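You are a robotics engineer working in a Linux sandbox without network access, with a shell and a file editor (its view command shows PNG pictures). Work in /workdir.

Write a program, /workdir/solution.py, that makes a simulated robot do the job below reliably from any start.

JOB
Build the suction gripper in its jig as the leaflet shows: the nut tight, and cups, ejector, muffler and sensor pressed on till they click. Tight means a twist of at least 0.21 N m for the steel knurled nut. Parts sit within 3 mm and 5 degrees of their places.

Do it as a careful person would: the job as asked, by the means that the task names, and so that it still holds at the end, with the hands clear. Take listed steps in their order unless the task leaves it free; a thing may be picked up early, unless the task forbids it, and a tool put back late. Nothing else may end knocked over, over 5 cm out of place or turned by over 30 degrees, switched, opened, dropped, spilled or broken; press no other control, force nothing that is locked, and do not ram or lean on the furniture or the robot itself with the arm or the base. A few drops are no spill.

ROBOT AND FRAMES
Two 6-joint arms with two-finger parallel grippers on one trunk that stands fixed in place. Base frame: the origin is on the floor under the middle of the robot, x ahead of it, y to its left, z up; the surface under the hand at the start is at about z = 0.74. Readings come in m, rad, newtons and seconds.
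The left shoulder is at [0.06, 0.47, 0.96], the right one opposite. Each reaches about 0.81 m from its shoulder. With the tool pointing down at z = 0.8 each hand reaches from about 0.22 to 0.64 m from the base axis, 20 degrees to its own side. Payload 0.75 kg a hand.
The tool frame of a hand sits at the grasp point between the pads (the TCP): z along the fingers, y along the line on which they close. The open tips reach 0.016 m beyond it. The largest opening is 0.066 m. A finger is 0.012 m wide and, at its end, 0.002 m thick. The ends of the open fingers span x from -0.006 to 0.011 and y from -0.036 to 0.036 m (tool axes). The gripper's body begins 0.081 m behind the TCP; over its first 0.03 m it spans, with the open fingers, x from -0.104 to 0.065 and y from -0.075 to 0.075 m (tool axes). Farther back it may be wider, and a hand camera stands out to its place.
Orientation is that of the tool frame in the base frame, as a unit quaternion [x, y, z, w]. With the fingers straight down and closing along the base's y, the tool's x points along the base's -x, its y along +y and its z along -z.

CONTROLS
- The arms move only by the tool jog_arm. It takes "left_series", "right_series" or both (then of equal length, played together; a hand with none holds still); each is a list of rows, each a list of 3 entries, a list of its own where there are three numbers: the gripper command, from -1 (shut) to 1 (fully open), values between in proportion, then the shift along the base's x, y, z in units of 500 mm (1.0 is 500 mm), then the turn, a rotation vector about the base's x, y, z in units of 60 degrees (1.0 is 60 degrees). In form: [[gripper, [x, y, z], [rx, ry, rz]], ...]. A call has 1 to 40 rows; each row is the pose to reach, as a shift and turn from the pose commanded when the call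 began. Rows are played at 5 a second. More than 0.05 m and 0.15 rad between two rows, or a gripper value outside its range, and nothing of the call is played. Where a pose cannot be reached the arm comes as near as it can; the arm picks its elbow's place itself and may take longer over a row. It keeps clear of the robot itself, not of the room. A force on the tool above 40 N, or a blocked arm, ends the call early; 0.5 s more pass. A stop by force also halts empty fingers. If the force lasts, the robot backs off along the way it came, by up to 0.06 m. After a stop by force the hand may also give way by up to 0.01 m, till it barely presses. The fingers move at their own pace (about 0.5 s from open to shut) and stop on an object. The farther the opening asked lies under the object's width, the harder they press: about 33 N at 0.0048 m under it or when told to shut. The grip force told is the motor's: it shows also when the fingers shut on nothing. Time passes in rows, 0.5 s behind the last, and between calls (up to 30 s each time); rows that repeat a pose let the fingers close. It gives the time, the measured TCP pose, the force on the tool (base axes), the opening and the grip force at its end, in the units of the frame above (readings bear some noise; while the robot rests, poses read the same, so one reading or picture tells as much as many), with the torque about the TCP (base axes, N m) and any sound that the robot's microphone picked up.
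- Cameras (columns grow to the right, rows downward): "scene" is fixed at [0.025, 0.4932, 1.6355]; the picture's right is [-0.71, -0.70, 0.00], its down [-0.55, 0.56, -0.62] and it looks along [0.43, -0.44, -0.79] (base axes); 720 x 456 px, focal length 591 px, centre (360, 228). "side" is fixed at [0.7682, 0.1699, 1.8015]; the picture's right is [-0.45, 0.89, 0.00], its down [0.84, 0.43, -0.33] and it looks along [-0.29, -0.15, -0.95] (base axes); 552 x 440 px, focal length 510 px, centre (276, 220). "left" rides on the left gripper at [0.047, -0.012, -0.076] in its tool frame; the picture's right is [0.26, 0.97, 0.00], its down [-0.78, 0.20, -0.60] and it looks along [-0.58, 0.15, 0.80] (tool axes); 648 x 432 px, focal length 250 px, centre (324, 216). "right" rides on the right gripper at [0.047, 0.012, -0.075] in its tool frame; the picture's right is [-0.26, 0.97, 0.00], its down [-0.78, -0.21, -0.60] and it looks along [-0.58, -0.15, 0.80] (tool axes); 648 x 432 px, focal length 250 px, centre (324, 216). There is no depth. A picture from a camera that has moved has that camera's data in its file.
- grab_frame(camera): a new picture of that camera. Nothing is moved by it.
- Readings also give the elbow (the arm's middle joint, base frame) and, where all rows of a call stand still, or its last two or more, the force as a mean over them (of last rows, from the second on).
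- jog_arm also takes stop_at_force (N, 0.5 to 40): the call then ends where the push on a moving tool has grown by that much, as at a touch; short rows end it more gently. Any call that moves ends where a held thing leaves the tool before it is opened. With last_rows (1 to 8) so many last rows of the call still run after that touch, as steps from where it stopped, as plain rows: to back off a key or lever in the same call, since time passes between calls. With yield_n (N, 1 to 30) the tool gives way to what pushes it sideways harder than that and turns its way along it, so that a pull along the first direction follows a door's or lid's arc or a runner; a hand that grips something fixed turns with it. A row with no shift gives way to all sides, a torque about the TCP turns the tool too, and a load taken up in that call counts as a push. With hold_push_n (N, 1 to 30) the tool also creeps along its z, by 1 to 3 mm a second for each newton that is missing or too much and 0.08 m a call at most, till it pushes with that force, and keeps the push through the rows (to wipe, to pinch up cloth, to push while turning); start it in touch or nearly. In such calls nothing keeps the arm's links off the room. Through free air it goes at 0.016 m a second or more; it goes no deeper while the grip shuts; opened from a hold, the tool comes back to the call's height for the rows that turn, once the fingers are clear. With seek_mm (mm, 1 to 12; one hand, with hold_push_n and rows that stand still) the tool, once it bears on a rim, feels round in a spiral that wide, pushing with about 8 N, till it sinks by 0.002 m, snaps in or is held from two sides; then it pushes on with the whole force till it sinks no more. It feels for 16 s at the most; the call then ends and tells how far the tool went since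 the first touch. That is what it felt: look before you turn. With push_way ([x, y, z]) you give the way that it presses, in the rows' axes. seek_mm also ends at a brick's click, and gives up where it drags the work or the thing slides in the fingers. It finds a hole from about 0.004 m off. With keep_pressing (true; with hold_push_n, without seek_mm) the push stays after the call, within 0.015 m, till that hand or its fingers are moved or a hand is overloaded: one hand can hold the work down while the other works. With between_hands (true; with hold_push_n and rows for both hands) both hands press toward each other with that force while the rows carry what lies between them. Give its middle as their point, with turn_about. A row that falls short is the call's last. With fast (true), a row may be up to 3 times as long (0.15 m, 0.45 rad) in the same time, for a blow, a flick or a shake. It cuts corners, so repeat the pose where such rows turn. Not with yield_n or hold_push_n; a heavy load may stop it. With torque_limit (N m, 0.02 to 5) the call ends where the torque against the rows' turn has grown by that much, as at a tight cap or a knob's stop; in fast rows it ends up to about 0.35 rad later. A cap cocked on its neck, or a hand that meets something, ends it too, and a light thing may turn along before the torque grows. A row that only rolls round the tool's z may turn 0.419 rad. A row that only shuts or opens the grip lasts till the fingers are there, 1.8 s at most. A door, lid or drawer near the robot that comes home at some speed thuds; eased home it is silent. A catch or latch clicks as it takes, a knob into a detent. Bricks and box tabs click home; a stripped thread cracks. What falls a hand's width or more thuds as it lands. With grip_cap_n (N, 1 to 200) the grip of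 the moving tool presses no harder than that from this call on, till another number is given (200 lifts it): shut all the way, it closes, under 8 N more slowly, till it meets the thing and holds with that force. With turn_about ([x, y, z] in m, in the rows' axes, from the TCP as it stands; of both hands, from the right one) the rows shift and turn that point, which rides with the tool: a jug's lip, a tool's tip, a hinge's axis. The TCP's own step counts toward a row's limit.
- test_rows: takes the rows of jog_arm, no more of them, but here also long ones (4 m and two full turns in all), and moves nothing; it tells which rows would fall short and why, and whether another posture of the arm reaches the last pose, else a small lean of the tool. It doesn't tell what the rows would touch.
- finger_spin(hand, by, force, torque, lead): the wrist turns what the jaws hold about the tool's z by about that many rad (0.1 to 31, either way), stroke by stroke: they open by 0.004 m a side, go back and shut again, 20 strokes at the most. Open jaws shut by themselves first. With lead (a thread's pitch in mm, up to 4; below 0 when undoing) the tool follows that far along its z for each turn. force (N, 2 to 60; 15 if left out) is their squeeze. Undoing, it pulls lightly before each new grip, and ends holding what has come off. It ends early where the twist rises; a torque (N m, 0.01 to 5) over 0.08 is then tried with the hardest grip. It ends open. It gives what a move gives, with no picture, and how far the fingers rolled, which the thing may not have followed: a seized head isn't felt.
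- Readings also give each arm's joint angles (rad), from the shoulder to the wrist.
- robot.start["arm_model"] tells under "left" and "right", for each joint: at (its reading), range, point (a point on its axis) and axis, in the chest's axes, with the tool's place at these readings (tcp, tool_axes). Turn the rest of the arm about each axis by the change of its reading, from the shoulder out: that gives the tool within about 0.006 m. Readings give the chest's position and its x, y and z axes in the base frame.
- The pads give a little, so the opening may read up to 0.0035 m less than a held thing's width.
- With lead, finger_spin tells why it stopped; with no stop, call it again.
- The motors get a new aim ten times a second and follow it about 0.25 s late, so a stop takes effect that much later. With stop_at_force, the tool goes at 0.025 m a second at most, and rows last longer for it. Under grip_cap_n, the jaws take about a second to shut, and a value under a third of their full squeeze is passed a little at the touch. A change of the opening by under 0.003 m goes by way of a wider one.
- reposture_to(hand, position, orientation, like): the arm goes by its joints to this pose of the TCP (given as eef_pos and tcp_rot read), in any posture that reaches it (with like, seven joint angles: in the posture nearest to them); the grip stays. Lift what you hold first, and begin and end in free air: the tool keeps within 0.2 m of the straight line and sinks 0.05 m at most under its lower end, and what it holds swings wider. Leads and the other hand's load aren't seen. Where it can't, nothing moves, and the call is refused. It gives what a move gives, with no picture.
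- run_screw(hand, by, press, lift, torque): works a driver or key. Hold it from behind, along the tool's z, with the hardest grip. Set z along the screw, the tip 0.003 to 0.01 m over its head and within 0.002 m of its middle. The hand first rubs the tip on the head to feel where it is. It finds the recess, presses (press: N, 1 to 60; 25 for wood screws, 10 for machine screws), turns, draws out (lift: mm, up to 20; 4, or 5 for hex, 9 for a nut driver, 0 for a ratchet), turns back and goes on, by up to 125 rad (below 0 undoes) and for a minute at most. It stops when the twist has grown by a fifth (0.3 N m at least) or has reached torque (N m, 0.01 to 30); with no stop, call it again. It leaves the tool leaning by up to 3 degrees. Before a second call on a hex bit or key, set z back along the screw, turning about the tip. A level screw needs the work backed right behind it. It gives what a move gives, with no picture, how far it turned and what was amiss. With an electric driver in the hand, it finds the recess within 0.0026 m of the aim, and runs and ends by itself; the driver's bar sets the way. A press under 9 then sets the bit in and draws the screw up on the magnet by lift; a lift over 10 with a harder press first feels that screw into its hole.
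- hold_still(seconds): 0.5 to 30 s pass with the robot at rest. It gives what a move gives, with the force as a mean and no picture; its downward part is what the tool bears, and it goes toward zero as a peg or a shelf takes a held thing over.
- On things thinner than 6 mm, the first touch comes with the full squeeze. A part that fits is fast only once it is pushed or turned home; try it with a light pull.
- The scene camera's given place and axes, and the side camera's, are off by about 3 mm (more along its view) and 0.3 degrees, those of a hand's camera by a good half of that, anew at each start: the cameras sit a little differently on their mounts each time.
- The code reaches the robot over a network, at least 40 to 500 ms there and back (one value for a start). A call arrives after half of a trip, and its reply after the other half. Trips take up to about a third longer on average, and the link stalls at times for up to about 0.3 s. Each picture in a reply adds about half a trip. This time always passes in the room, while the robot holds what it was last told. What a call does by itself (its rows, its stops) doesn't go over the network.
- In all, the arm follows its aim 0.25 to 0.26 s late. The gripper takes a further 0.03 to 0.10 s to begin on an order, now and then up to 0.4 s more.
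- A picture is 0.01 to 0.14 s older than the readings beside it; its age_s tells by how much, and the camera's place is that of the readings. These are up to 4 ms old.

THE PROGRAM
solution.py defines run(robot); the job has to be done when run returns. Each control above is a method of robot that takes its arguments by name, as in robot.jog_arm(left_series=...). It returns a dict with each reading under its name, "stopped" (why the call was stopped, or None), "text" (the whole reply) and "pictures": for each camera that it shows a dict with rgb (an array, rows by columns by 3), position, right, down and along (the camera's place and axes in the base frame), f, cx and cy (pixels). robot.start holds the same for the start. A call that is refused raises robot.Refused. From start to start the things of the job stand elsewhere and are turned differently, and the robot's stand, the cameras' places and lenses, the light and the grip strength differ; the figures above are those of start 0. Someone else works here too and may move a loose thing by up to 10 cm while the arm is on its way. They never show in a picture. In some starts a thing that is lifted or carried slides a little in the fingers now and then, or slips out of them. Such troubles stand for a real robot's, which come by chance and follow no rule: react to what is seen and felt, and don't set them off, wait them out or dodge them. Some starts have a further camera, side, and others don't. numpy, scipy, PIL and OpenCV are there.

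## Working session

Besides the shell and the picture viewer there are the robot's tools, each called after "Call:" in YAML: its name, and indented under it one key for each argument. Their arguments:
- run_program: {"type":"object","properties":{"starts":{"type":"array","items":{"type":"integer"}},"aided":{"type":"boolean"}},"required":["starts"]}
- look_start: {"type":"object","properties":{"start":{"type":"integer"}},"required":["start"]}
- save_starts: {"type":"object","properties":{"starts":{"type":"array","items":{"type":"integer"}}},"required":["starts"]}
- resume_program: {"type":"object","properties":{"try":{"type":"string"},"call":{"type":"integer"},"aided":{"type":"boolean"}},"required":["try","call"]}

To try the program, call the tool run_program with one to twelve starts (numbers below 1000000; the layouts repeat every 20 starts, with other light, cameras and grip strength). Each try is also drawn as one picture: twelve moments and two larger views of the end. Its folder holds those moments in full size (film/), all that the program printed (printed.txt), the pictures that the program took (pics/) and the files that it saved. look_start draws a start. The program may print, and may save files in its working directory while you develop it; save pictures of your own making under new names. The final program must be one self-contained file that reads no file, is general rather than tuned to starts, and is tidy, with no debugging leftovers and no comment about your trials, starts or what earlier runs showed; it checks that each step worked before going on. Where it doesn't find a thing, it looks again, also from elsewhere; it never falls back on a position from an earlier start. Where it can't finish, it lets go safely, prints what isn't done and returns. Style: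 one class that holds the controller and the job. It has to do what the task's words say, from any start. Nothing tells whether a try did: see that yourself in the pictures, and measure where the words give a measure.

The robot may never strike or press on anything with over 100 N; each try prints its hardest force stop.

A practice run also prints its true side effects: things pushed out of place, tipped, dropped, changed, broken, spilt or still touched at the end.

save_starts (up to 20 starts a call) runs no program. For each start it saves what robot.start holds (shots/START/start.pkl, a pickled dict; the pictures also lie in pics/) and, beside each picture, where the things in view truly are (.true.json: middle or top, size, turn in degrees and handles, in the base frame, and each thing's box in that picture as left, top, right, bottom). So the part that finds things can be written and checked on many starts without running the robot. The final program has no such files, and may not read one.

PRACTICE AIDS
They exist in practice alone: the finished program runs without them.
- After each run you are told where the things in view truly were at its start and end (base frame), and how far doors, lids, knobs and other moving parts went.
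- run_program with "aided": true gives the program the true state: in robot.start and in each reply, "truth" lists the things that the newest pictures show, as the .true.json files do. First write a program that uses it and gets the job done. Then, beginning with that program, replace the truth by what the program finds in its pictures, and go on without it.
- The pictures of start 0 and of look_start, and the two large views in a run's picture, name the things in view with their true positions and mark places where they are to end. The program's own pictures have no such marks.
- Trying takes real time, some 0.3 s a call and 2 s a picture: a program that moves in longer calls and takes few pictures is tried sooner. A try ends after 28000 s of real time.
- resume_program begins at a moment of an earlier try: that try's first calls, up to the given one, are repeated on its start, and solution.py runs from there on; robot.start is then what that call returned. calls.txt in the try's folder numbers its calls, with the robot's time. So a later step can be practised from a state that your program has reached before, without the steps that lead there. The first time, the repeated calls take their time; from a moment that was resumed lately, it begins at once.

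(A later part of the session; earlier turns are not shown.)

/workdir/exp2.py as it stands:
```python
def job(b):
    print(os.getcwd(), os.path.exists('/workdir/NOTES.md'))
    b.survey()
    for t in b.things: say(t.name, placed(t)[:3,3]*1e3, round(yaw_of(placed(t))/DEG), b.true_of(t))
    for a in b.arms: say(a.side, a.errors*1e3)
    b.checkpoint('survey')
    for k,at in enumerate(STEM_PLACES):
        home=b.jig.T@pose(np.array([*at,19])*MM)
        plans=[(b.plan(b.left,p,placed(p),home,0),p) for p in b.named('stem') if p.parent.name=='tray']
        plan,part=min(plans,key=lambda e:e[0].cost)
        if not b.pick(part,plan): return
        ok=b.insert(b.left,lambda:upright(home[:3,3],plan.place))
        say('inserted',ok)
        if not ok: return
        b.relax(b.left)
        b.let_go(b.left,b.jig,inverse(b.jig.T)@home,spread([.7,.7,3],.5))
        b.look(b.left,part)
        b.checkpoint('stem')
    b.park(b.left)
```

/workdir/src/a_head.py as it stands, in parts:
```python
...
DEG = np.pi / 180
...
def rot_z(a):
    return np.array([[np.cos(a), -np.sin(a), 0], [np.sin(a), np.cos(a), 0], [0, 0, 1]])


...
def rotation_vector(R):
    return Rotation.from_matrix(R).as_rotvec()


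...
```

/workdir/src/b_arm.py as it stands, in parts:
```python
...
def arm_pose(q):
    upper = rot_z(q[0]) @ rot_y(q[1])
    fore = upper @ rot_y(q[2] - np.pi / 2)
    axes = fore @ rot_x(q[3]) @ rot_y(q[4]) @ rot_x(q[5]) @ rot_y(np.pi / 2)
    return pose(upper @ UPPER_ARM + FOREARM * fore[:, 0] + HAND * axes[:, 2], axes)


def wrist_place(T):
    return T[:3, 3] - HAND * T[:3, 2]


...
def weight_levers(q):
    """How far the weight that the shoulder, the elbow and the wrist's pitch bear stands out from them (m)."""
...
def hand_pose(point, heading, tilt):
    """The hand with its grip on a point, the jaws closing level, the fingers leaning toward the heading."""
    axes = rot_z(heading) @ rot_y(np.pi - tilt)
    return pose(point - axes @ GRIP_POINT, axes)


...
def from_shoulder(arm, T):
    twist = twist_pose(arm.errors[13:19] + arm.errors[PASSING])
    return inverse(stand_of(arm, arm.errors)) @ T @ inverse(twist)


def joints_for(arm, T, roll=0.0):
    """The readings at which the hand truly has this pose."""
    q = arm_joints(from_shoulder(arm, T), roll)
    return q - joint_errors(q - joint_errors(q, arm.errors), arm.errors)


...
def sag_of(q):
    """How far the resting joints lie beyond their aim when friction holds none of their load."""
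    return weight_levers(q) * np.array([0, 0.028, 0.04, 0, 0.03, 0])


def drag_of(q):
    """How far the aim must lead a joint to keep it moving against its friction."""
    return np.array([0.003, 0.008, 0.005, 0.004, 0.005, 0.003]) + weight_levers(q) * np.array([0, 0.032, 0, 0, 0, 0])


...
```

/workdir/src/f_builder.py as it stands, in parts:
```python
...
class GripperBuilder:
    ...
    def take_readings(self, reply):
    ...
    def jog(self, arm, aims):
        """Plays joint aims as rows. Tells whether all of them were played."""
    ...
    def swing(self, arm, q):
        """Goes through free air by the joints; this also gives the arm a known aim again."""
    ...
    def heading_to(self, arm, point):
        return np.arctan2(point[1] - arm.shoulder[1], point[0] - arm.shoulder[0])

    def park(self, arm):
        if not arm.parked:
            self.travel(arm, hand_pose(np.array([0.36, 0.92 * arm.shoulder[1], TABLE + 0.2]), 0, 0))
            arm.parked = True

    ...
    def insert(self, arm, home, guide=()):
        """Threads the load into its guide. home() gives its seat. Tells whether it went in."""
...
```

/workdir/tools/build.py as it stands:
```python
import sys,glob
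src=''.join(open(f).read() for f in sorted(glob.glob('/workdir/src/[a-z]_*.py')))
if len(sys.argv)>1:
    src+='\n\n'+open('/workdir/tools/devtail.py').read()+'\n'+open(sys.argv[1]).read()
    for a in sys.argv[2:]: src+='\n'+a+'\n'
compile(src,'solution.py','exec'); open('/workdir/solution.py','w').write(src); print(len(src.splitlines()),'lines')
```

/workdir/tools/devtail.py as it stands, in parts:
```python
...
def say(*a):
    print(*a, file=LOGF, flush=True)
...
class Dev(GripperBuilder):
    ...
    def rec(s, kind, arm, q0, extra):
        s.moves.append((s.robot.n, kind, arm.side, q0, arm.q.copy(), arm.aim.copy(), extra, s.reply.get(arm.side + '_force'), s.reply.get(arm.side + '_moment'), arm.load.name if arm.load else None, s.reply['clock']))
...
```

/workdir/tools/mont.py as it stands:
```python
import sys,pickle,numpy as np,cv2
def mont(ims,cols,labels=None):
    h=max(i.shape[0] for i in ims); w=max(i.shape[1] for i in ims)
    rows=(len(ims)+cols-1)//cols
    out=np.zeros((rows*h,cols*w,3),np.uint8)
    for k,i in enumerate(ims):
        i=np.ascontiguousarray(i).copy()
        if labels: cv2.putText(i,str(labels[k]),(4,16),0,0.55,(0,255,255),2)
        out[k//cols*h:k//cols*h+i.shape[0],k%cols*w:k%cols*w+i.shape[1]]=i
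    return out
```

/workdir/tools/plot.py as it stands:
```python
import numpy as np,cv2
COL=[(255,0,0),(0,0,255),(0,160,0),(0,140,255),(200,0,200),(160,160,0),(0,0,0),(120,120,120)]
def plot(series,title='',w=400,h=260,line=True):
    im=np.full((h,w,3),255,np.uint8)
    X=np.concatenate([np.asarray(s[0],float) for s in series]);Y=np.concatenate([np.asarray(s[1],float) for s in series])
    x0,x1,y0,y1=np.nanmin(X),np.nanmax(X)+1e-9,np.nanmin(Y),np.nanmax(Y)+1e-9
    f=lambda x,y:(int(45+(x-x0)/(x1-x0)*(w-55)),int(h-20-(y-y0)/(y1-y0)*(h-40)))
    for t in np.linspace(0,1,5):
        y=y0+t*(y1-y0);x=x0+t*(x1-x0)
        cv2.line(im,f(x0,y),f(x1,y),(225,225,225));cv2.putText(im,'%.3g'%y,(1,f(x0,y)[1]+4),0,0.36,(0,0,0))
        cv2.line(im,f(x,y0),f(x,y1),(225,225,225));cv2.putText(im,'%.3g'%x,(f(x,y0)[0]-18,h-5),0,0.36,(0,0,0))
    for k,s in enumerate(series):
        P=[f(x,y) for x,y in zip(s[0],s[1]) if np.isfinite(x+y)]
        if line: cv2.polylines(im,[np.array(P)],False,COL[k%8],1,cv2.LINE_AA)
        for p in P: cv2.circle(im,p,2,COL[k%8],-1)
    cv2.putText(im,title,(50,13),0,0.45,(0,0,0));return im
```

```bash
cd /workdir && cut -c1-260 runs/009_start0/log.txt
```

```text
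1 swing left tcp [365.84 431.22 949.37] q [-0.12 -0.1   2.06  0.    1.18 -0.12] err [-3.97 12.99 -8.51  2.    2.93 -7.97] t 1.5
2 jaws 36.0 -> 36.0 force 0.0
4 jaws 66.0 -> 66.0 force 0.1
mount left [-0.41 -0.13 -0.13]
6 swing right tcp [ 364.86 -431.48  947.99] q [ 0.12 -0.1   2.06 -0.    1.18  0.12] err [ 2.91 12.98 -3.5   0.   -0.07  2.91] t 7.5
7 jaws 36.0 -> 35.7 force 0.0
9 jaws 66.0 -> 65.9 force 0.0
mount right [ 1.3  -0.22  0.49]
11 swing right tcp [ 364.8  -433.35  948.32] q [ 0.12 -0.1   2.06 -0.    1.18  0.12] err [-3.09 10.98 -2.5   0.   -0.07 -3.09] t 12.3
12 swing left tcp [472.54  90.4  937.03] q [-0.74  0.62  1.05 -0.01  1.27  0.03] err [-2.7  17.47  1.92  0.28  5.4  -1.28] t 14.2
13 look left  hand [0. 0. 0. 0. 0. 0.] 
13 match jig 0.73 [539.7   33.31 740.  ] 0
14 swing left tcp [486.22  99.32 938.77] q [-0.71  0.63  1.05 -0.01  1.25  0.03] err [ 0.27  2.39 -4.31  0.28  6.69  0.76] t 18.6
15 look left anch hand [-1.48  4.96  2.1   1.24 -1.19 -1.18] sup 0.76
16 swing left tcp [535.25 108.1  846.24] q [-0.57  0.77  1.11 -0.35  0.99  0.96] err [-1.12 16.53 -3.12  7.08  0.22 -8.32] t 20.6
17 look left anch hand [-0.7   0.34 -1.63 -0.18 -0.2   0.  ] sup 0.79
18 swing left tcp [468.81  56.16 846.4 ] q [-0.91  0.72  1.23  0.41  0.93 -0.96] err [ 1.56 17.73 -4.4  -3.4   1.07  7.96] t 23.1
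19 look left anch hand [ 1.05  0.13  0.33  0.16 -0.09 -0.13] sup 0.86
20 swing left tcp [365.58 431.31 950.04] q [-0.15 -0.11  2.06  0.03  1.21 -0.14] err [-2.3   7.7  -5.05 -0.31 -0.98  1.51] t 25.2
21 swing right tcp [487.91 -38.85 929.99] q [ 0.79  0.88  0.59  0.    1.46 -0.02] err [-1.04 11.    9.76  2.51 -1.96 -1.51] t 27.6
22 look right anch hand [-6.17  2.99  3.05  1.61 -0.99  2.35] sup 0.79
23 swing right tcp [471.18   5.84 846.64] q [ 0.94  0.87  0.93 -0.31  1.04  0.82] err [-0.46 18.15 -4.12  1.35  3.03 -2.65] t 29.5
24 look right anch hand [ 0.71  0.94 -2.05 -0.67 -0.3   0.14] sup 0.87
25 swing right tcp [539.16 -41.36 845.08] q [ 0.62  0.99  0.69  0.36  1.18 -0.93] err [-0.74 17.83 -0.28 -1.31  5.06  0.52] t 32.0
26 look right anch hand [-0.4  -0.2   0.52 -0.15 -0.02 -0.37] sup 0.80
27 swing right tcp [ 538.07 -266.46  939.91] q [ 0.38  0.44  1.34  0.04  1.17 -0.09] err [-0.48 22.02 -7.75  0.53 -2.6  -5.33] t 33.8
28 look right anch hand [-0.51  0.17  0.71  0.24  0.19  0.14] sup 0.88
28 match frame 0.67 [ 609.11 -193.53  753.86] -4
29 swing right tcp [ 368.07 -260.    944.75] q [ 0.57 -0.03  2.    0.05  0.98 -0.12] err [ 1.17 16.1  -6.83 -0.15  2.41  2.47] t 37.5
30 look right anch hand [ 0.5   0.23  0.35 -0.12  0.06 -0.03] sup 0.91
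30 match flange 0.69 [ 419.17 -169.55  740.  ] 0
31 swing right tcp [ 446.08 -407.48  944.55] q [ 0.13  0.04  1.92  0.04  0.99 -0.11] err [ 1.33  9.8   0.55  3.17  2.42 -2.09] t 39.5
32 look right anch hand [-0.17 -0.12  0.21  0.13  0.08  0.11] sup 0.92
32 match holder 0.47 [ 666.75 -382.88  740.  ] 27
33 swing right tcp [ 319.65 -429.2   947.38] q [ 0.11 -0.39  2.36  0.06  0.98 -0.15] err [ 2.31 16.18 -9.76 -3.15  2.86  3.61] t 41.6
34 look right  hand [ 0.02 -0.06 -0.1  -0.07 -0.06 -0.03] 
34 match holder 0.35 [ 666.65 -384.51  740.  ] 67
35 swing right tcp [ 573.2  -439.8   940.39] q [ 0.04  0.43  1.35  0.04  1.17 -0.09] err [-0.36 13.36  4.13 -0.52 -0.06 -3.77] t 44.3
36 look right  hand [ 0.02 -0.05 -0.09 -0.06 -0.05 -0.03] 
36 match holder 0.51 [ 665.15 -382.79  739.99] 33
36 match ejector 0.59 [ 472.36 -292.73  739.99] -19
36 match sensor 0.58 [ 474.   -397.32  740.02] -11
36 match nut 0.69 [ 406.79 -243.39  739.99] 0
37 swing right tcp [ 365.17 -432.72  948.33] q [ 0.1  -0.11  2.06  0.03  1.2   0.05] err [-0.83 12.02 -3.71 -0.52 -0.48 -1.26] t 50.0
38 swing left tcp [465.59 367.29 941.67] q [-0.27  0.13  1.79  0.02  1.03  0.03] err [ 1.38  8.23  7.72 -2.77  2.67  4.89] t 51.1
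39 look left anch hand [-1.84 -0.75  0.11  0.01 -0.01  0.08] sup 0.92
39 match tray 0.65 [540.03 359.52 739.46] 0
jig [539.7   33.31 740.  ] 0 
frame [ 609.11 -193.53  753.86] -4 true [ 606. -197.  761.] yaw -3.0 tilt 0 d [-3.11 -3.48 -0.36]
flange [ 419.17 -169.55  740.  ] 0 true [ 415. -173.  767.] yaw 21.0 tilt 0 d [-4.17 -3.44  0.  ]
holder [ 665.15 -382.79  739.99] 33 
muffler [ 665.15 -382.8   753.99] 33 
ejector [ 472.36 -292.73  739.99] -19 true [ 464. -295.  752.] yaw -22.0 tilt 0 d [-2.7  -4.27 -0.49]
sensor [ 474.   -397.32  740.02] -11 
nut [ 406.79 -243.39  739.99] 0 true [ 403. -247.  747.] yaw 0.0 tilt 0 d [-3.79 -3.61 -0.49]
tray [540.03 359.52 739.46] 0 
stem [600.63 277.43 747.03] 0 true [596. 274. 779.] yaw 0.0 tilt 0 d [-4.78 -3.37  0.97]
stem [600.25 332.42 747.12] 0 true [595. 329. 779.] yaw 0.0 tilt 0 d [-5.4  -3.37  0.88]
stem [599.87 387.42 747.22] 0 true [595. 384. 779.] yaw 0.0 tilt 0 d [-5.02 -3.37  0.78]
stem [599.49 442.42 747.31] 0 true [594. 439. 779.] yaw 0.0 tilt 0 d [-5.64 -3.37  0.69]
sleeve [540.63 277.01 747.32] 0 true [536. 274. 758.] yaw 0.0 tilt 0 d [-4.68 -3.    0.68]
sleeve [540.25 332.01 747.41] 0 true [535. 329. 758.] yaw 0.0 tilt 0 d [-5.3  -2.99  0.59]
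sleeve [539.87 387.01 747.5 ] 0 true [535. 384. 758.] yaw 0.0 tilt 0 d [-4.92 -2.99  0.5 ]
sleeve [539.5  442.01 747.6 ] 0 true [534. 439. 758.] yaw 0.0 tilt 0 d [-5.54 -2.99  0.4 ]
cup [480.63 276.6  747.6 ] 0 true [476. 273. 764.] yaw 0.0 tilt 0 d [-4.71 -3.57  0.4 ]
cup [480.25 331.6  747.7 ] 0 true [475. 328. 764.] yaw 0.0 tilt 0 d [-5.33 -3.57  0.3 ]
cup [479.88 386.6  747.79] 0 true [475. 383. 764.] yaw 0.0 tilt 0 d [-4.95 -3.57  0.21]
cup [479.5  441.6  747.88] 0 true [474. 438. 764.] yaw 0.0 tilt 0 d [-5.58 -3.57  0.12]
left [  4.54   1.32   1.25 -27.84 -22.62  -6.94  -0.28   5.18  -1.9    3.69   6.98  -0.6    0.62  -0.02  -0.12   0.06  -1.67  -0.94  -0.05  -0.36  -0.63   0.05  -0.12  -1.12   0.09]
right [  3.75   9.09  -7.35 -29.4  -14.79  51.06  -7.11  -7.82 -10.08  -3.45   7.07  -0.83   3.73   0.06   0.05   0.07   0.77   0.45   0.39  -0.01   0.02   0.03   0.35   0.33   0.17]
=== checkpoint survey 40 clock 56.6 cpu 18
plan left stem 8.4 [ 50.   40.4 -45.9] cpu 0.4
plan left stem 11.1 [ 46.    30.72 -45.9 ] cpu 0.4
plan left stem 9.3 [ 50.    36.31 -45.9 ] cpu 0.4
plan left stem 8.5 [ 50.   -62.92 -45.9 ] cpu 0.4
41 swing left tcp [572.38 258.29 824.53] q [-0.69  0.8   1.35  1.05  1.1  -1.93] err [  1.28  16.02  -0.25 -10.44   4.62   9.81] t 60.4
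42 look left  hand [-1.18  0.83 -1.03 -0.09 -0.21 -0.07] sup 0.71
       tray ok [0.71 0.91] v0.2 moved [ 0.82  0.48 -0.02  0.02  0.03  0.12] at [540.84 360.01 739.44] 
       stem ok [0.7  0.77] v0.9 moved [ 0.1   0.01  0.01  0.    0.01 -0.  ] at [601.72 278.04 746.97] true [596. 274. 779.] yaw 0.0 tilt 0 d [-5.89 -3.98  1.03]
43 jaws 30.0 -> 30.0 force 0.1
44 glide left by [ 17.7    9.53 -31.46] miss [ -3.58   2.83 -10.4 ] qerr [ 1. 16.  4. -7. -1.  6.] F [-0.6, 0.9, -2.3]
45 look left  hand [-0.16  0.11 -0.08 -0.03  0.07  0.04] sup 0.70
       tray ok [0.7  0.89] v0.2 moved [ 0.14 -0.79 -0.02  0.02 -0.04 -0.27] at [540.99 359.22 739.42] 
       stem ok [0.79 0.8 ] v0.9 moved [ 0.19  0.23  0.03  0.01  0.01 -0.  ] at [601.56 277.2  746.98] true [596. 274. 779.] yaw 0.0 tilt 0 d [-5.71 -3.12  1.02]
46 nudge [ -3.69   3.89 -10.3 ] -> [-2.29  0.32 -8.61] want [  0. -20.   0.   0.  -9.   0.] got [  0.  -7.   2.  -4. -17.  -2.]
47 nudge [-2.29  0.32 -8.61] -> [-2.27  0.9  -8.18] want [  0. -14.   0.   6.   6.   0.] got [ 0.  0.  0.  2.  3. -3.]
48 nudge [-2.27  0.9  -8.18] -> [-2.36  0.49 -8.55] want [  0. -14.   0.   5.   3.   0.] got [ 0.  0.  0. -2. -2. -4.]
49 nudge [-2.36  0.49 -8.55] -> [-2.    0.32 -7.55] want [  0. -14.   0.   6.   5.   5.] got [ 0. -2.  1.  2. -1.  5.]
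50 nudge [-2.    0.32 -7.55] -> [-2.25  0.88 -7.37] want [  0. -12.   0.   5.   5.   0.] got [0. 0. 0. 0. 3. 4.]
51 nudge [-2.25  0.88 -7.37] -> [-2.24  0.87 -7.37] want [  0. -11.   0.   6.   0.  -5.] got [ 0.  0.  0.  0.  0. -5.]
52 glide left by [  9.17   5.06 -11.67] miss [ -2.84   1.57 -10.03] qerr [-0. 18.  0. -1. -1.  1.] F [-8.1, 6.3, -0.3]
53 nudge [-3.    1.67 -9.06] -> [-2.83  1.21 -8.27] want [  0. -15.   0.   4.   0.  -5.] got [ 0. -2.  0. -2. -1. -5.]
54 nudge [-2.83  1.21 -8.27] -> [-3.22  0.95 -8.6 ] want [  0. -13.   0.   6.   0.   0.] got [ 0.  0. -1. -5.  0.  3.]
55 nudge [-3.22  0.95 -8.6 ] -> [-2.92  1.4  -8.2 ] want [  0. -13.   0.  10.   3.   0.] got [0. 0. 1. 5. 1. 0.]
56 nudge [-2.92  1.4  -8.2 ] -> [-3.32  1.37 -8.56] want [  0. -13.   0.   6.   0.   0.] got [ 0.  0.  0. -3.  0.  6.]
57 nudge [-3.32  1.37 -8.56] -> [-2.    1.25 -7.33] want [  0. -13.   0.   9.   0.  -8.] got [  0.   0.  -1.   8.   0. -13.]
58 nudge [-2.    1.25 -7.33] -> [-2.08  0.41 -7.04] want [  0. -13.   0.   0.   0.   5.] got [ 0. -2.  0. -5. -3.  2.]
59 look left  hand [ 0.36  0.11  0.19 -0.08  0.02  0.09] sup 0.62
       tray ok [0.62 0.8 ] v0.2 moved [-0.4   0.63  0.02 -0.1  -0.1   0.18] at [540.59 359.85 739.43] 
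       stem ok [0.79 0.79] v0.9 moved [ 0.12  0.08  0.07  0.02 -0.01  0.  ] at [601.35 277.88 747.28] true [596. 275. 779.] yaw 1.0 tilt 0 d [-5.44 -2.85  0.72]
60 nudge [-1.99 -0.26 -7.74] -> [-2.53  1.59 -6.82] want [  0. -12.   0.   6.   8.   0.] got [ 0.  0.  0.  2. 10. -3.]
61 nudge [-2.53  1.59 -6.82] -> [-3.44  0.47 -7.3 ] want [  0. -12.   0.   3.   0.   4.] got [-2.  0.  0. -4.  0.  3.]
62 nudge [-3.44  0.47 -7.3 ] -> [-2.74  0.24 -6.48] want [ 0. -9.  0. 16.  0. -5.] got [-1.  0.  1.  9.  0. -5.]
63 nudge [-2.74  0.24 -6.48] -> [-3.3  -0.14 -7.21] want [ 0. -9.  0. 11.  3. -5.] got [-2.  0.  6.  9. -3. -7.]
64 nudge [-3.3  -0.14 -7.21] -> [-1.84  1.69 -6.95] want [  4. -13.   0.   0.  -3.   3.] got [ 5. -1.  0.  0. -4.  0.]
65 nudge [-1.84  1.69 -6.95] -> [-3.01  1.8  -8.06] want [  0. -14.   0.  -3.   0.   6.] got [ 0.  0.  1. -7.  0.  3.]
66 jaws 0.0 -> 23.5 force 33.1
67 jaws 30.0 -> 29.7 force 0.1
68 glide left by [-15.87 -13.9   45.33] miss [-2.42  1.08 -9.16] qerr [-1. 17. -1. -4. -0. -2.] F [-4.6, 3.6, -1.4]
end 68 cpu 21
```

```bash
cd /workdir && cat > exp3.py <<'E'
def job(b):
    rng=np.random.default_rng(int(abs(b.robot.start['left_eef_pos'][0])*1e4))
    for a in b.arms: b.park(a)
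    for a in b.arms:
        sg=1 if a is b.left else -1
        n=0
        while n<16:
            p=np.array([rng.uniform(.36,.66),sg*rng.uniform(-.05,.45),rng.uniform(.85,.9)])
            T=hand_pose(p,b.heading_to(a,p)+rng.uniform(-.6,.6),rng.uniform(10,45)*DEG)
            q=joints_for(a,T)
            if np.linalg.norm(wrist_place(from_shoulder(a,T)))>.585 or abs(q[4])<.3: continue
            n+=1
            b.swing(a,q)
            for k in range(4):
                if k%2==0: s=rng.choice([-1,1],6)*np.array([.02,.045,.04,.04,.04,.04])
                else: s=-s
                aim=q-sag_of(q)-np.array([0,.015,0,0,0,0])+s
                b.jog(a,list(np.linspace(a.aim,aim,5)[1:])+[aim]*2)
        b.park(a)
E
python3 tools/build.py exp3.py
```

```text
1422 lines
```

Call:
run_program:
  starts: [0,1,12]
  aided: true

```text
start 0: the program ran to its end; ended at 289 s after 164 calls; force stops 0; side effects: none; picture: runs/010_start0/film.png
truly, at the start (base frame, m): round tool flange middle [0.415, -0.173, 0.767], turned -69.0 degrees; orange gripper frame middle [0.606, -0.197, 0.761], turned -93.0 degrees; steel cup stem middle [0.594, 0.439, 0.779], turned -90.0 degrees; red spring sleeve middle [0.534, 0.439, 0.758], turned -90.0 degrees; steel cup stem middle [0.595, 0.384, 0.779], turned -90.0 degrees; red spring sleeve middle [0.535, 0.384, 0.758], turned -90.0 degrees; steel cup stem middle [0.595, 0.329, 0.779], turned -90.0 degrees; red spring sleeve middle [0.535, 0.329, 0.758], turned -90.0 degrees; steel cup stem middle [0.596, 0.274, 0.779], turned -90.0 degrees; red spring sleeve middle [0.536, 0.274, 0.758], turned -90.0 degrees; blue suction cup middle [0.474, 0.438, 0.764], turned -90.0 degrees; blue suction cup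 middle [0.475, 0.383, 0.764], turned -90.0 degrees; blue suction cup middle [0.475, 0.328, 0.764], turned -90.0 degrees; blue suction cup middle [0.476, 0.273, 0.764], turned -90.0 degrees; steel knurled nut middle [0.403, -0.247, 0.747], turned -90.0 degrees; black vacuum ejector middle [0.464, -0.295, 0.752], turned -112.0 degrees
truly, at the end (base frame, m): round tool flange middle [0.415, -0.173, 0.767], turned -69.0 degrees; orange gripper frame middle [0.606, -0.197, 0.761], turned -93.0 degrees; steel cup stem middle [0.594, 0.439, 0.779], turned -90.0 degrees; red spring sleeve middle [0.534, 0.439, 0.758], turned -90.0 degrees; steel cup stem middle [0.595, 0.384, 0.779], turned -90.0 degrees; red spring sleeve middle [0.535, 0.384, 0.758], turned -90.0 degrees; steel cup stem middle [0.595, 0.329, 0.779], turned -90.0 degrees; red spring sleeve middle [0.535, 0.329, 0.758], turned -90.0 degrees; steel cup stem middle [0.596, 0.274, 0.779], turned -90.0 degrees; red spring sleeve middle [0.536, 0.274, 0.758], turned -90.0 degrees; blue suction cup middle [0.474, 0.438, 0.764], turned -90.0 degrees; blue suction cup middle [0.475, 0.383, 0.764], turned -90.0 degrees; blue suction cup middle [0.475, 0.328, 0.764], turned -90.0 degrees; blue suction cup middle [0.476, 0.273, 0.764], turned -90.0 degrees; steel knurled nut middle [0.403, -0.247, 0.747], turned -90.0 degrees; black vacuum ejector middle [0.464, -0.295, 0.752], turned -112.0 degrees
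calls 164

start 1: the program ran to its end; ended at 285 s after 164 calls; force stops 0; side effects: none; picture: runs/010_start1/film.png
truly, at the start (base frame, m): round tool flange middle [0.401, -0.138, 0.767], turned -86.0 degrees; orange gripper frame middle [0.625, -0.195, 0.761], turned -100.0 degrees; steel cup stem middle [0.563, 0.404, 0.779], turned -91.0 degrees; red spring sleeve middle [0.503, 0.405, 0.758], turned -91.0 degrees; steel cup stem middle [0.561, 0.349, 0.779], turned -91.0 degrees; red spring sleeve middle [0.501, 0.35, 0.758], turned -91.0 degrees; steel cup stem middle [0.56, 0.294, 0.779], turned -91.0 degrees; red spring sleeve middle [0.5, 0.295, 0.758], turned -91.0 degrees; steel cup stem middle [0.558, 0.239, 0.779], turned -91.0 degrees; red spring sleeve middle [0.498, 0.24, 0.758], turned -91.0 degrees; blue suction cup middle [0.443, 0.407, 0.764], turned -91.0 degrees; blue suction cup middle [0.441, 0.352, 0.764], turned -91.0 degrees; blue suction cup middle [0.44, 0.297, 0.764], turned -91.0 degrees; blue suction cup middle [0.439, 0.242, 0.764], turned -91.0 degrees; steel knurled nut middle [0.403, -0.248, 0.747], turned -81.0 degrees; black vacuum ejector middle [0.431, -0.309, 0.752], turned -128.0 degrees
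truly, at the end (base frame, m): round tool flange middle [0.401, -0.138, 0.767], turned -86.0 degrees; orange gripper frame middle [0.625, -0.195, 0.761], turned -100.0 degrees; steel cup stem middle [0.563, 0.404, 0.779], turned -91.0 degrees; red spring sleeve middle [0.503, 0.405, 0.758], turned -91.0 degrees; steel cup stem middle [0.561, 0.349, 0.779], turned -91.0 degrees; red spring sleeve middle [0.501, 0.35, 0.758], turned -91.0 degrees; steel cup stem middle [0.56, 0.294, 0.779], turned -91.0 degrees; red spring sleeve middle [0.5, 0.295, 0.758], turned -91.0 degrees; steel cup stem middle [0.558, 0.239, 0.779], turned -91.0 degrees; red spring sleeve middle [0.498, 0.24, 0.758], turned -91.0 degrees; blue suction cup middle [0.443, 0.407, 0.764], turned -91.0 degrees; blue suction cup middle [0.441, 0.352, 0.764], turned -91.0 degrees; blue suction cup middle [0.44, 0.297, 0.764], turned -91.0 degrees; blue suction cup middle [0.439, 0.242, 0.764], turned -91.0 degrees; steel knurled nut middle [0.403, -0.248, 0.747], turned -81.0 degrees; black vacuum ejector middle [0.431, -0.309, 0.752], turned -128.0 degrees
calls 164

start 12: the program ran to its end; ended at 319 s after 164 calls; force stops 0; side effects: none; picture: runs/010_start12/film.png
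truly, at the start (base frame, m): round tool flange middle [0.482, -0.16, 0.767], turned -104.0 degrees; orange gripper frame middle [0.594, -0.211, 0.761], turned -90.0 degrees; steel cup stem middle [0.615, 0.451, 0.779], turned -80.0 degrees; red spring sleeve middle [0.556, 0.441, 0.758], turned -80.0 degrees; steel cup stem middle [0.624, 0.397, 0.779], turned -80.0 degrees; red spring sleeve middle [0.565, 0.387, 0.758], turned -80.0 degrees; steel cup stem middle [0.634, 0.343, 0.779], turned -80.0 degrees; red spring sleeve middle [0.575, 0.333, 0.758], turned -80.0 degrees; steel cup stem middle [0.643, 0.289, 0.779], turned -80.0 degrees; red spring sleeve middle [0.584, 0.278, 0.758], turned -80.0 degrees; blue suction cup middle [0.497, 0.431, 0.764], turned -80.0 degrees; blue suction cup middle [0.506, 0.376, 0.764], turned -80.0 degrees; blue suction cup middle [0.516, 0.322, 0.764], turned -80.0 degrees; blue suction cup middle [0.525, 0.268, 0.764], turned -80.0 degrees; steel knurled nut middle [0.402, -0.146, 0.747], turned -114.0 degrees; black vacuum ejector middle [0.459, -0.229, 0.752], turned -87.0 degrees
truly, at the end (base frame, m): round tool flange middle [0.482, -0.16, 0.767], turned -104.0 degrees; orange gripper frame middle [0.594, -0.211, 0.761], turned -90.0 degrees; steel cup stem middle [0.615, 0.451, 0.779], turned -80.0 degrees; red spring sleeve middle [0.556, 0.441, 0.758], turned -80.0 degrees; steel cup stem middle [0.624, 0.397, 0.779], turned -80.0 degrees; red spring sleeve middle [0.565, 0.387, 0.758], turned -80.0 degrees; steel cup stem middle [0.634, 0.343, 0.779], turned -80.0 degrees; red spring sleeve middle [0.575, 0.333, 0.758], turned -80.0 degrees; steel cup stem middle [0.643, 0.289, 0.779], turned -80.0 degrees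; red spring sleeve middle [0.584, 0.278, 0.758], turned -80.0 degrees; blue suction cup middle [0.497, 0.431, 0.764], turned -80.0 degrees; blue suction cup middle [0.506, 0.376, 0.764], turned -80.0 degrees; blue suction cup middle [0.516, 0.322, 0.764], turned -80.0 degrees; blue suction cup middle [0.525, 0.268, 0.764], turned -80.0 degrees; steel knurled nut middle [0.402, -0.146, 0.747], turned -114.0 degrees; black vacuum ejector middle [0.459, -0.229, 0.752], turned -87.0 degrees
calls 164
```

```bash
cd /workdir && cat > tools/fit_lag.py <<'E'
import sys,pickle; sys.path.insert(0,'/workdir/tools')
from dev import *
np.set_printoptions(linewidth=200, suppress=True, precision=2)
allD=[]
for st in (0,1,12):
  mv=pickle.load(open(f'/workdir/runs/010_start{st}/rec.pkl','rb'))['moves']
  for side in ('left','right'):
    D=[]
    for m in mv:
        n,kind,sd,q0,q,aim,extra=m[:7]
        if sd!=side or kind!='jog': continue
        way=np.sign(aim-extra[0]); D.append((q,q-aim,way,np.abs(q-q0)))
    Q,E,W,M=map(np.array,zip(*D)); allD.append((Q,E,W,M))
    L=np.array([weight_levers(q) for q in Q])
    print(st,side)
    for j in range(6):
        ok=M[:,j]>0.008
        A=np.c_[np.ones(len(Q)),-W[:,j]]
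        if j in(1,2,4): A=np.c_[A,L[:,j],-W[:,j]*np.abs(L[:,j])]
        c=np.linalg.lstsq(A[ok],E[ok,j]*1e3,rcond=None)[0]
        print('  ',j,c,'rms %.1f'%np.std(A[ok]@c-E[ok,j]*1e3),ok.sum(),'meanL %.2f'%L[:,j].mean(), 'at mean', (c[0]+c[2]*L[:,j].mean(), c[1]+c[3]*L[:,j].mean()) if len(c)>2 else '')
pickle.dump(allD,open('/workdir/tools/lag.pkl','wb'))
E
python3 tools/fit_lag.py
```

```text
0 left
   0 [-0.73  2.5 ] rms 1.9 51 meanL 0.00 at mean 
   1 [-1.    4.07 78.   44.9 ] rms 2.7 56 meanL 0.34 at mean (np.float64(25.366869990889843), np.float64(19.24762878171878))
   2 [ 14.47  12.29 -60.43 -30.74] rms 4.6 58 meanL 0.16 at mean (np.float64(4.9773131937188815), np.float64(7.459428621317248))
   3 [1.47 2.42] rms 4.5 55 meanL 0.00 at mean 
   4 [ -1.23   4.46 143.19 -32.06] rms 3.8 56 meanL 0.03 at mean (np.float64(2.3556175469518115), np.float64(3.65758353163127))
   5 [-0.29  3.69] rms 4.6 56 meanL 0.00 at mean 
0 right
   0 [-0.3   2.65] rms 1.3 53 meanL 0.00 at mean 
   1 [ 3.66  9.62 65.17 34.56] rms 2.1 52 meanL 0.34 at mean (np.float64(25.77439818867366), np.float64(21.34635304621422))
   2 [-11.84  10.53 118.72 -28.35] rms 4.5 54 meanL 0.16 at mean (np.float64(6.882274762942677), np.float64(6.057209357961841))
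   3 [1.07 2.87] rms 5.8 56 meanL 0.00 at mean 
   4 [  2.68   6.28 -15.8  -47.04] rms 3.6 52 meanL 0.03 at mean (np.float64(2.2036677145454364), np.float64(4.874426199356679))
   5 [-1.38  3.13] rms 5.3 56 meanL 0.00 at mean 
1 left
   0 [0.4  2.63] rms 1.8 56 meanL 0.00 at mean 
   1 [ 5.09  7.31 60.5  34.25] rms 2.5 54 meanL 0.31 at mean (np.float64(23.835106726880717), np.float64(17.921312330419454))
   2 [ 2.79  5.64 13.24  6.67] rms 3.5 53 meanL 0.15 at mean (np.float64(4.829136305388225), np.float64(6.670903737515977))
   3 [0.  2.1] rms 5.2 59 meanL 0.00 at mean 
   4 [ -0.93   4.98 128.34 -59.04] rms 3.1 56 meanL 0.03 at mean (np.float64(2.4854685726354235), np.float64(3.406682377806881))
   5 [1.37 3.47] rms 5.4 59 meanL 0.00 at mean 
1 right
   0 [-0.39  2.32] rms 1.9 60 meanL 0.00 at mean 
   1 [ 1.87  9.9  69.25 26.15] rms 2.9 58 meanL 0.35 at mean (np.float64(26.10634466849727), np.float64(19.05788244380922))
   2 [  0.59  12.72  32.86 -42.42] rms 5.5 60 meanL 0.16 at mean (np.float64(5.903270149390726), np.float64(5.867586945123305))
   3 [-0.47  2.71] rms 5.0 54 meanL 0.00 at mean 
   4 [  2.27   4.33  17.76 -16.31] rms 4.5 59 meanL 0.03 at mean (np.float64(2.885736922557959), np.float64(3.7691264407764073))
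   5 [-1.87  2.94] rms 5.2 54 meanL 0.00 at mean 
12 left
   0 [-0.39  3.3 ] rms 1.9 57 meanL 0.00 at mean 
   1 [-0.89 11.29 75.94 21.5 ] rms 2.9 55 meanL 0.34 at mean (np.float64(24.7506449697417), np.float64(18.54850947258069))
   2 [ 13.78   3.37 -52.61  23.44] rms 5.5 61 meanL 0.16 at mean (np.float64(5.459310883063921), np.float64(7.076273147663658))
   3 [0.9  2.49] rms 4.5 56 meanL 0.00 at mean 
   4 [   0.4     7.22   80.29 -110.06] rms 4.3 57 meanL 0.03 at mean (np.float64(2.85281832616368), np.float64(3.8502491641906196))
   5 [-0.13  2.12] rms 4.7 59 meanL 0.00 at mean 
12 right
   0 [-0.19  2.24] rms 2.0 58 meanL 0.00 at mean 
   1 [ 0.26  9.43 71.61 33.59] rms 2.4 53 meanL 0.30 at mean (np.float64(22.017303548111173), np.float64(19.635838377969428))
   2 [  3.76   8.53  25.9  -14.56] rms 3.7 55 meanL 0.15 at mean (np.float64(7.682562233996768), np.float64(6.33270269568688))
   3 [-1.    2.62] rms 4.4 59 meanL 0.00 at mean 
   4 [ 0.99  2.19 31.19 64.75] rms 3.2 54 meanL 0.03 at mean (np.float64(1.8577842335394654), np.float64(3.9862695948933613))
   5 [-0.34  1.36] rms 4.4 59 meanL 0.00 at mean 
```

```bash
cd /workdir && python3 - <<'E'
p='src/b_arm.py'; s=open(p).read()
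s=s.replace("np.array([0, 0.028, 0.04, 0, 0.03, 0])","np.array([0, 0.074, 0.038, 0, 0.09, 0])")
s=s.replace("np.array([0.003, 0.008, 0.005, 0.004, 0.005, 0.003]) + weight_levers(q) * np.array([0, 0.032, 0, 0, 0, 0])","np.array([2.6, 8.5 + 32 * weight_levers(q)[1], 6.5, 2.5, 4, 3]) * 1e-3")
open(p,'w').write(s)
E
cat > /tmp/per.py <<'E'
import sys,pickle; sys.path.insert(0,'/workdir/tools')
from dev import *
np.set_printoptions(linewidth=200, suppress=True, precision=2)
allD=pickle.load(open('/workdir/tools/lag.pkl','rb'))
for j in range(6):
  out=[]
  for Q,E,W,M in allD:
    R=np.array([e-sag_of(q)+w*drag_of(q) for q,e,w in zip(Q,E,W)]); ok=M[:,j]>.008
    r=R[ok,j]; x=Q[ok,j]
    fs=np.arange(5,1500,0.5); P=np.abs(np.exp(1j*fs[:,None]*x)@(r-r.mean()))**2/len(r)/r.var()
    out.append((fs[P.argmax()],round(P.max(),1), round(r.std()*1e3,1), round(r.mean()*1e3,1)))
  print(j,[tuple(map(float,o)) for o in out])
for j in range(6):
  r=np.concatenate([(np.array([e-sag_of(q)+w*drag_of(q) for q,e,w in zip(Q,E,W)])*W)[M[:,j]>.008,j] for Q,E,W,M in allD])*1e3
  print(j,np.histogram(r,np.arange(-14,15,2))[0])
E
python3 /tmp/per.py; python3 tools/build.py exp2.py
```

```text
0 [(368.5, 7.5, 1.9, -0.7), (550.5, 8.1, 1.3, -0.3), (536.0, 7.5, 1.8, 0.4), (679.5, 8.7, 1.9, -0.4), (168.5, 11.4, 2.0, -0.4), (896.5, 8.1, 2.1, -0.2)]
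1 [(1034.0, 6.8, 2.8, 0.3), (74.0, 7.5, 2.9, 1.0), (920.5, 7.2, 2.6, 0.8), (370.0, 8.9, 3.0, 0.2), (384.0, 7.8, 3.0, -0.3), (1439.5, 7.3, 2.8, -0.4)]
2 [(336.0, 6.2, 4.8, -1.0), (1342.0, 6.7, 4.6, 0.8), (257.0, 7.2, 3.5, -1.0), (1392.0, 6.4, 5.5, -0.4), (664.5, 5.9, 5.6, -0.5), (261.5, 7.0, 3.7, 1.9)]
3 [(626.5, 7.0, 4.5, 1.5), (82.5, 10.5, 5.9, 1.1), (1274.0, 7.9, 5.2, 0.0), (8.5, 14.1, 5.0, -0.5), (289.0, 6.2, 4.5, 0.9), (101.0, 12.1, 4.4, -1.0)]
4 [(1080.5, 7.9, 3.9, -0.0), (366.0, 9.8, 4.0, -0.6), (344.0, 5.8, 3.2, -0.1), (265.0, 7.9, 4.6, -0.3), (1101.0, 7.4, 4.6, -0.2), (348.0, 8.7, 3.6, -0.5)]
5 [(93.5, 9.1, 4.7, -0.3), (251.5, 9.0, 5.3, -1.4), (939.5, 6.4, 5.4, 1.4), (238.5, 11.2, 5.2, -1.9), (249.0, 8.8, 4.8, -0.1), (651.5, 9.4, 4.7, -0.3)]
0 [  0   0   0   0   9  35 120 126  37   7   1   0   0   0]
1 [ 0  1  1  3 22 57 94 77 47 20  4  2  0  0]
2 [ 1  6  9 13 34 49 73 54 44 25 15  8  5  0]
3 [ 2  5  9 15 30 49 62 57 42 31 17  9  4  1]
4 [ 0  2  2 15 35 47 67 63 43 34 16  7  0  3]
5 [ 1  1 14 13 30 43 67 61 42 32 14  9  9  2]
1422 lines
```

```bash
cd /workdir && cat > /tmp/per.py <<'E'
import sys,pickle; sys.path.insert(0,'/workdir/tools')
from dev import *
np.set_printoptions(linewidth=200, suppress=True, precision=2)
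allD=pickle.load(open('/workdir/tools/lag.pkl','rb'))
Rs=[];Ts=[]
for Q,E,W,M in allD:
    R=np.array([e-sag_of(q)+w*drag_of(q) for q,e,w in zip(Q,E,W)])[:64]
    Rs.append(R*1e3)
    Ts.append([np.r_[rot_z(-q[0])@(arm_pose(q)[:3,3]-arm_pose(q-r)[:3,3]),rotation_vector(arm_pose(q)[:3,:3].T@arm_pose(q-r)[:3,:3])]*1e3 for q,r in zip(Q,R)])
R=np.vstack(Rs); T=np.vstack(Ts)
print(np.corrcoef(R.T)); print(R.std(0)); print(T.std(0)); print(np.corrcoef(T.T))
for lag in (1,2,3,4): print(lag,[round(np.corrcoef(R[:-lag,j],R[lag:,j])[0,1],2).item() for j in range(6)])
G=R.reshape(-1,4,6); print('between',G.mean(1).std(0),'within',G.std(1,ddof=1).mean(0))
Q,E,W,M=allD[0]
for k in range(12): print(W[k].astype(int),(E[k]-sag_of(Q[k]))*1e3)
E
python3 /tmp/per.py; ls runs/006_start0; sed -n 1,50p tools/base.py
```

```text
[[ 1.   -0.07  0.02 -0.41  0.03  0.5 ]
 [-0.07  1.   -0.21  0.05  0.05 -0.03]
 [ 0.02 -0.21  1.   -0.05 -0.67  0.02]
 [-0.41  0.05 -0.05  1.    0.05 -0.75]
 [ 0.03  0.05 -0.67  0.05  1.   -0.03]
 [ 0.5  -0.03  0.02 -0.75 -0.03  1.  ]]
[1.89 6.81 4.83 4.85 3.91 5.01]
[1.05 0.83 3.76 3.44 6.46 3.41]
[[ 1.   -0.02  0.6   0.03  0.67 -0.03]
 [-0.02  1.    0.04  0.22 -0.01  0.05]
 [ 0.6   0.04  1.    0.04  0.91  0.  ]
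 [ 0.03  0.22  0.04  1.    0.04 -0.32]
 [ 0.67 -0.01  0.91  0.04  1.    0.01]
 [-0.03  0.05  0.   -0.32  0.01  1.  ]]
1 [0.06, -0.02, 0.16, 0.2, 0.07, 0.06]
2 [0.12, -0.06, -0.02, 0.25, 0.0, 0.16]
3 [-0.03, -0.06, -0.05, 0.12, -0.0, 0.07]
4 [-0.01, 0.05, -0.01, -0.06, -0.03, -0.05]
between [1.15 3.18 2.88 3.5  2.28 3.1 ] within [1.6  6.02 3.96 3.43 3.31 4.02]
[-1 -1 -1 -1  1 -1] [ 2.35 21.41  2.28  4.3   1.95  0.71]
[ 1  1  1  1 -1  1] [ -3.65 -23.65 -11.44   1.3    9.29  -9.29]
[ 0 -1 -1  0  0  0] [ 1.35 19.34 11.23 -5.7  -0.64  8.71]
[-1  1  1 -1  1 -1] [  1.35 -19.52  -4.34  -0.7   -7.09  -0.29]
[ 1 -1 -1 -1  1 -1] [-1.85 23.98  0.13  2.01  1.56  2.46]
[-1  1  1  1 -1  1] [  3.15 -17.13 -11.58  -2.99   3.9   -2.54]
[ 0 -1  0 -1  1  0] [ 1.15 15.49 -2.68  1.01 -6.92  0.46]
[ 1  1 -1  1 -1 -1] [ -1.85 -19.5    9.22  -3.99   1.36   3.46]
[ 1 -1  1  1 -1  1] [ -3.3   14.57  -9.07 -11.8    5.75   7.35]
[-1  1 -1 -1  1 -1] [  7.7  -12.56   7.   -11.8   -6.11  12.35]
[ 1 -1  1  0 -1  1] [ -3.3   14.59 -10.05  -4.8    6.41   4.35]
[-1  1 -1  1  1 -1] [  5.7  -12.6    6.98  -9.8   -5.75   9.35]
calls.txt
film
film.png
log.pkl
pics
printed.txt
rec.pkl
solution.py
import numpy as np, cv2, pickle, time
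from scipy.spatial.transform import Rotation as Rot
DOWN=np.array([[-1.,0,0],[0,1,0],[0,0,-1]])
def Rz(a): return Rot.from_euler('z',a,degrees=True).as_matrix()
def Ry(a): return Rot.from_euler('y',a,degrees=True).as_matrix()
def Rx(a): return Rot.from_euler('x',a,degrees=True).as_matrix()
class B:
    def __init__(s,robot):
        s.r=robot; s.last=robot.start; s.log=[]
        s.cmd={h:[np.array(s.last[h+'_eef_pos']),Rot.from_quat(s.last[h+'_tcp_rot']).as_matrix()] for h in('left','right')}
        s.g={'left':1.,'right':1.}
    def pose(s,h): return np.array(s.last[h+'_eef_pos']),Rot.from_quat(s.last[h+'_tcp_rot']).as_matrix()
    def move(s,h,p,R=None,g=None,step=0.04,hold=0,**kw):
        p0,R0=s.cmd[h]; p=np.array(p,float)
        if R is None: R=R0
        if g is not None: s.g[h]=g
        rv=Rot.from_matrix(R@R0.T).as_rotvec()
        n=int(max(1,np.ceil(np.linalg.norm(p-p0)/step),np.ceil(np.linalg.norm(rv)/0.14)))
        rows=[[s.g[h],list((p-p0)*(i/n)/0.5),list(rv*(i/n)/(np.pi/3))] for i in range(1,n+1)]
        rows+= [rows[-1]]*hold
        s.last=s.r.jog_arm(**{h+'_series':rows},**kw)
        s.cmd[h]=[p,R]
        q,Q=s.pose(h)
        print(h,'cmd',p.round(4),'err mm',((q-p)*1e3).round(1),'rot',np.degrees(Rot.from_matrix(Q@R.T).as_rotvec()).round(2),s.last['stopped'],'F',s.last[h+'_force'],list(s.last['pictures']))
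        return s.last
    def snap(s,cam,tag=''):
        r=s.r.grab_frame(camera=cam)
        d={k:v for k,v in s.last.items() if k!='pictures'}
        d.update(pic=r['pictures'][cam],cam=cam,tag=tag,truth=r.get('truth'))
        s.log.append(d); return r['pictures'][cam]
    def save(s): pickle.dump(s.log,open('log.pkl','wb'))
SH={'left':np.array([0.06,0.47,0.96]),'right':np.array([0.06,-0.47,0.96])}
def cam_mount(b,h):
    c=b.r.start['pictures'][h]; p=np.array(b.r.start[h+'_eef_pos']); R=Rot.from_quat(b.r.start[h+'_tcp_rot']).as_matrix()
    return R.T@(np.array(c['position'])-p), R.T@np.array([c['right'],c['down'],c['along']]).T
def reach(h,p,R): return np.linalg.norm(p-0.2*R[:,2]-SH[h])
def view_pose(b,h,target,dist,az,el,px=(324,216),roll=0):
    """camera at dist from target; it looks along azimuth az and el below the horizon; target at pixel px"""
    cp,CR=cam_mount(b,h)
    d=Rz(az)@Ry(el)@np.array([1.,0,0])
    up=Rz(az)@Ry(el)@np.array([0,0,1.])
    W=np.array([np.cross(up,d),up,d]).T
    W=W@Rz(roll)
    v=np.array([(px[0]-324)/250.3,(px[1]-216)/250.3,1]); v/=np.linalg.norm(v)
    A=Rot.align_vectors([[0,0,1]],[v])[0].as_matrix()
    R=W@A@CR.T
    p=np.array(target)-d*dist-R@cp
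    return p,R
def tool(az,tilt,roll=0): return Rz(az)@Ry(-tilt)@DOWN@Rz(roll)
def radial(h,p): return np.degrees(np.arctan2(p[1]-SH[h][1],p[0]-SH[h][0]))
```

```bash
cd /workdir && cat > exp3.py <<'E'
def job(b):
    a=b.left
    p=np.array([.52,.1,.87]); T=hand_pose(p,b.heading_to(a,p),25*DEG); q=joints_for(a,T)
    b.swing(a,q)
    def show(tag):
        T0=arm_pose(q); T1=arm_pose(a.q)
        say(tag,((a.q-q)*1e3).round(0),' tcp',rot_z(-q[0])@(np.array(b.reply['left_eef_pos'])-a.shoulder-T0[:3,3])*1e3,'rot',rotation_vector(T0[:3,:3].T@T1[:3,:3])*1e3,b.reply['left_force'],b.reply['clock'])
    b.jog(a,[q-sag_of(q)]*2); show('relax')
    for k in range(10): b.jog(a,[a.aim]*2); show('zero')
    for k in range(5): b.take_readings(b.robot.hold_still(seconds=1)); show('still')
    d=np.array([.02,.06,.04,.04,.04,.04]); c=q-sag_of(q)
    for k in range(8):
        b.jog(a,[c-d]*3+list(np.linspace(c-d,c+drag_of(q),4))+[c+drag_of(q)]*2); show('same')
    for k in range(8):
        b.jog(a,[c-d]*3+list(np.linspace(c-d,c+drag_of(q),12))+[c+drag_of(q)]*6); show('slow')
    for k in range(6):
        b.jog(a,[c-d]*3); b.swing(a,q); show('swing')
    for k in range(8):
        b.jog(a,[c-d]*3); b.jog(a,[c+drag_of(q)]); show('one')
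    for k in range(16):
        b.jog(a,[a.aim+np.array([0,0,0,0,.002,0])]); show('wrist ramp')
E
python3 tools/build.py exp3.py
```

```text
1424 lines
```

Call:
run_program:
  starts: [0]
  aided: true

```text
start 0: the program ran to its end; ended at 127 s after 77 calls; force stops 0; side effects: none; picture: runs/011_start0/film.png
truly, at the start (base frame, m): round tool flange middle [0.415, -0.173, 0.767], turned -69.0 degrees; orange gripper frame middle [0.606, -0.197, 0.761], turned -93.0 degrees; steel cup stem middle [0.594, 0.439, 0.779], turned -90.0 degrees; red spring sleeve middle [0.534, 0.439, 0.758], turned -90.0 degrees; steel cup stem middle [0.595, 0.384, 0.779], turned -90.0 degrees; red spring sleeve middle [0.535, 0.384, 0.758], turned -90.0 degrees; steel cup stem middle [0.595, 0.329, 0.779], turned -90.0 degrees; red spring sleeve middle [0.535, 0.329, 0.758], turned -90.0 degrees; steel cup stem middle [0.596, 0.274, 0.779], turned -90.0 degrees; red spring sleeve middle [0.536, 0.274, 0.758], turned -90.0 degrees; blue suction cup middle [0.474, 0.438, 0.764], turned -90.0 degrees; blue suction cup middle [0.475, 0.383, 0.764], turned -90.0 degrees; blue suction cup middle [0.475, 0.328, 0.764], turned -90.0 degrees; blue suction cup middle [0.476, 0.273, 0.764], turned -90.0 degrees; steel knurled nut middle [0.403, -0.247, 0.747], turned -90.0 degrees; black vacuum ejector middle [0.464, -0.295, 0.752], turned -112.0 degrees
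truly, at the end (base frame, m): round tool flange middle [0.415, -0.173, 0.767], turned -69.0 degrees; orange gripper frame middle [0.606, -0.197, 0.761], turned -93.0 degrees; steel cup stem middle [0.594, 0.439, 0.779], turned -90.0 degrees; red spring sleeve middle [0.534, 0.439, 0.758], turned -90.0 degrees; steel cup stem middle [0.595, 0.384, 0.779], turned -90.0 degrees; red spring sleeve middle [0.535, 0.384, 0.758], turned -90.0 degrees; steel cup stem middle [0.595, 0.329, 0.779], turned -90.0 degrees; red spring sleeve middle [0.535, 0.329, 0.758], turned -90.0 degrees; steel cup stem middle [0.596, 0.274, 0.779], turned -90.0 degrees; red spring sleeve middle [0.536, 0.274, 0.758], turned -90.0 degrees; blue suction cup middle [0.474, 0.438, 0.764], turned -90.0 degrees; blue suction cup middle [0.475, 0.383, 0.764], turned -90.0 degrees; blue suction cup middle [0.475, 0.328, 0.764], turned -90.0 degrees; blue suction cup middle [0.476, 0.273, 0.764], turned -90.0 degrees; steel knurled nut middle [0.403, -0.247, 0.747], turned -90.0 degrees; black vacuum ejector middle [0.464, -0.295, 0.752], turned -112.0 degrees
calls 77
```

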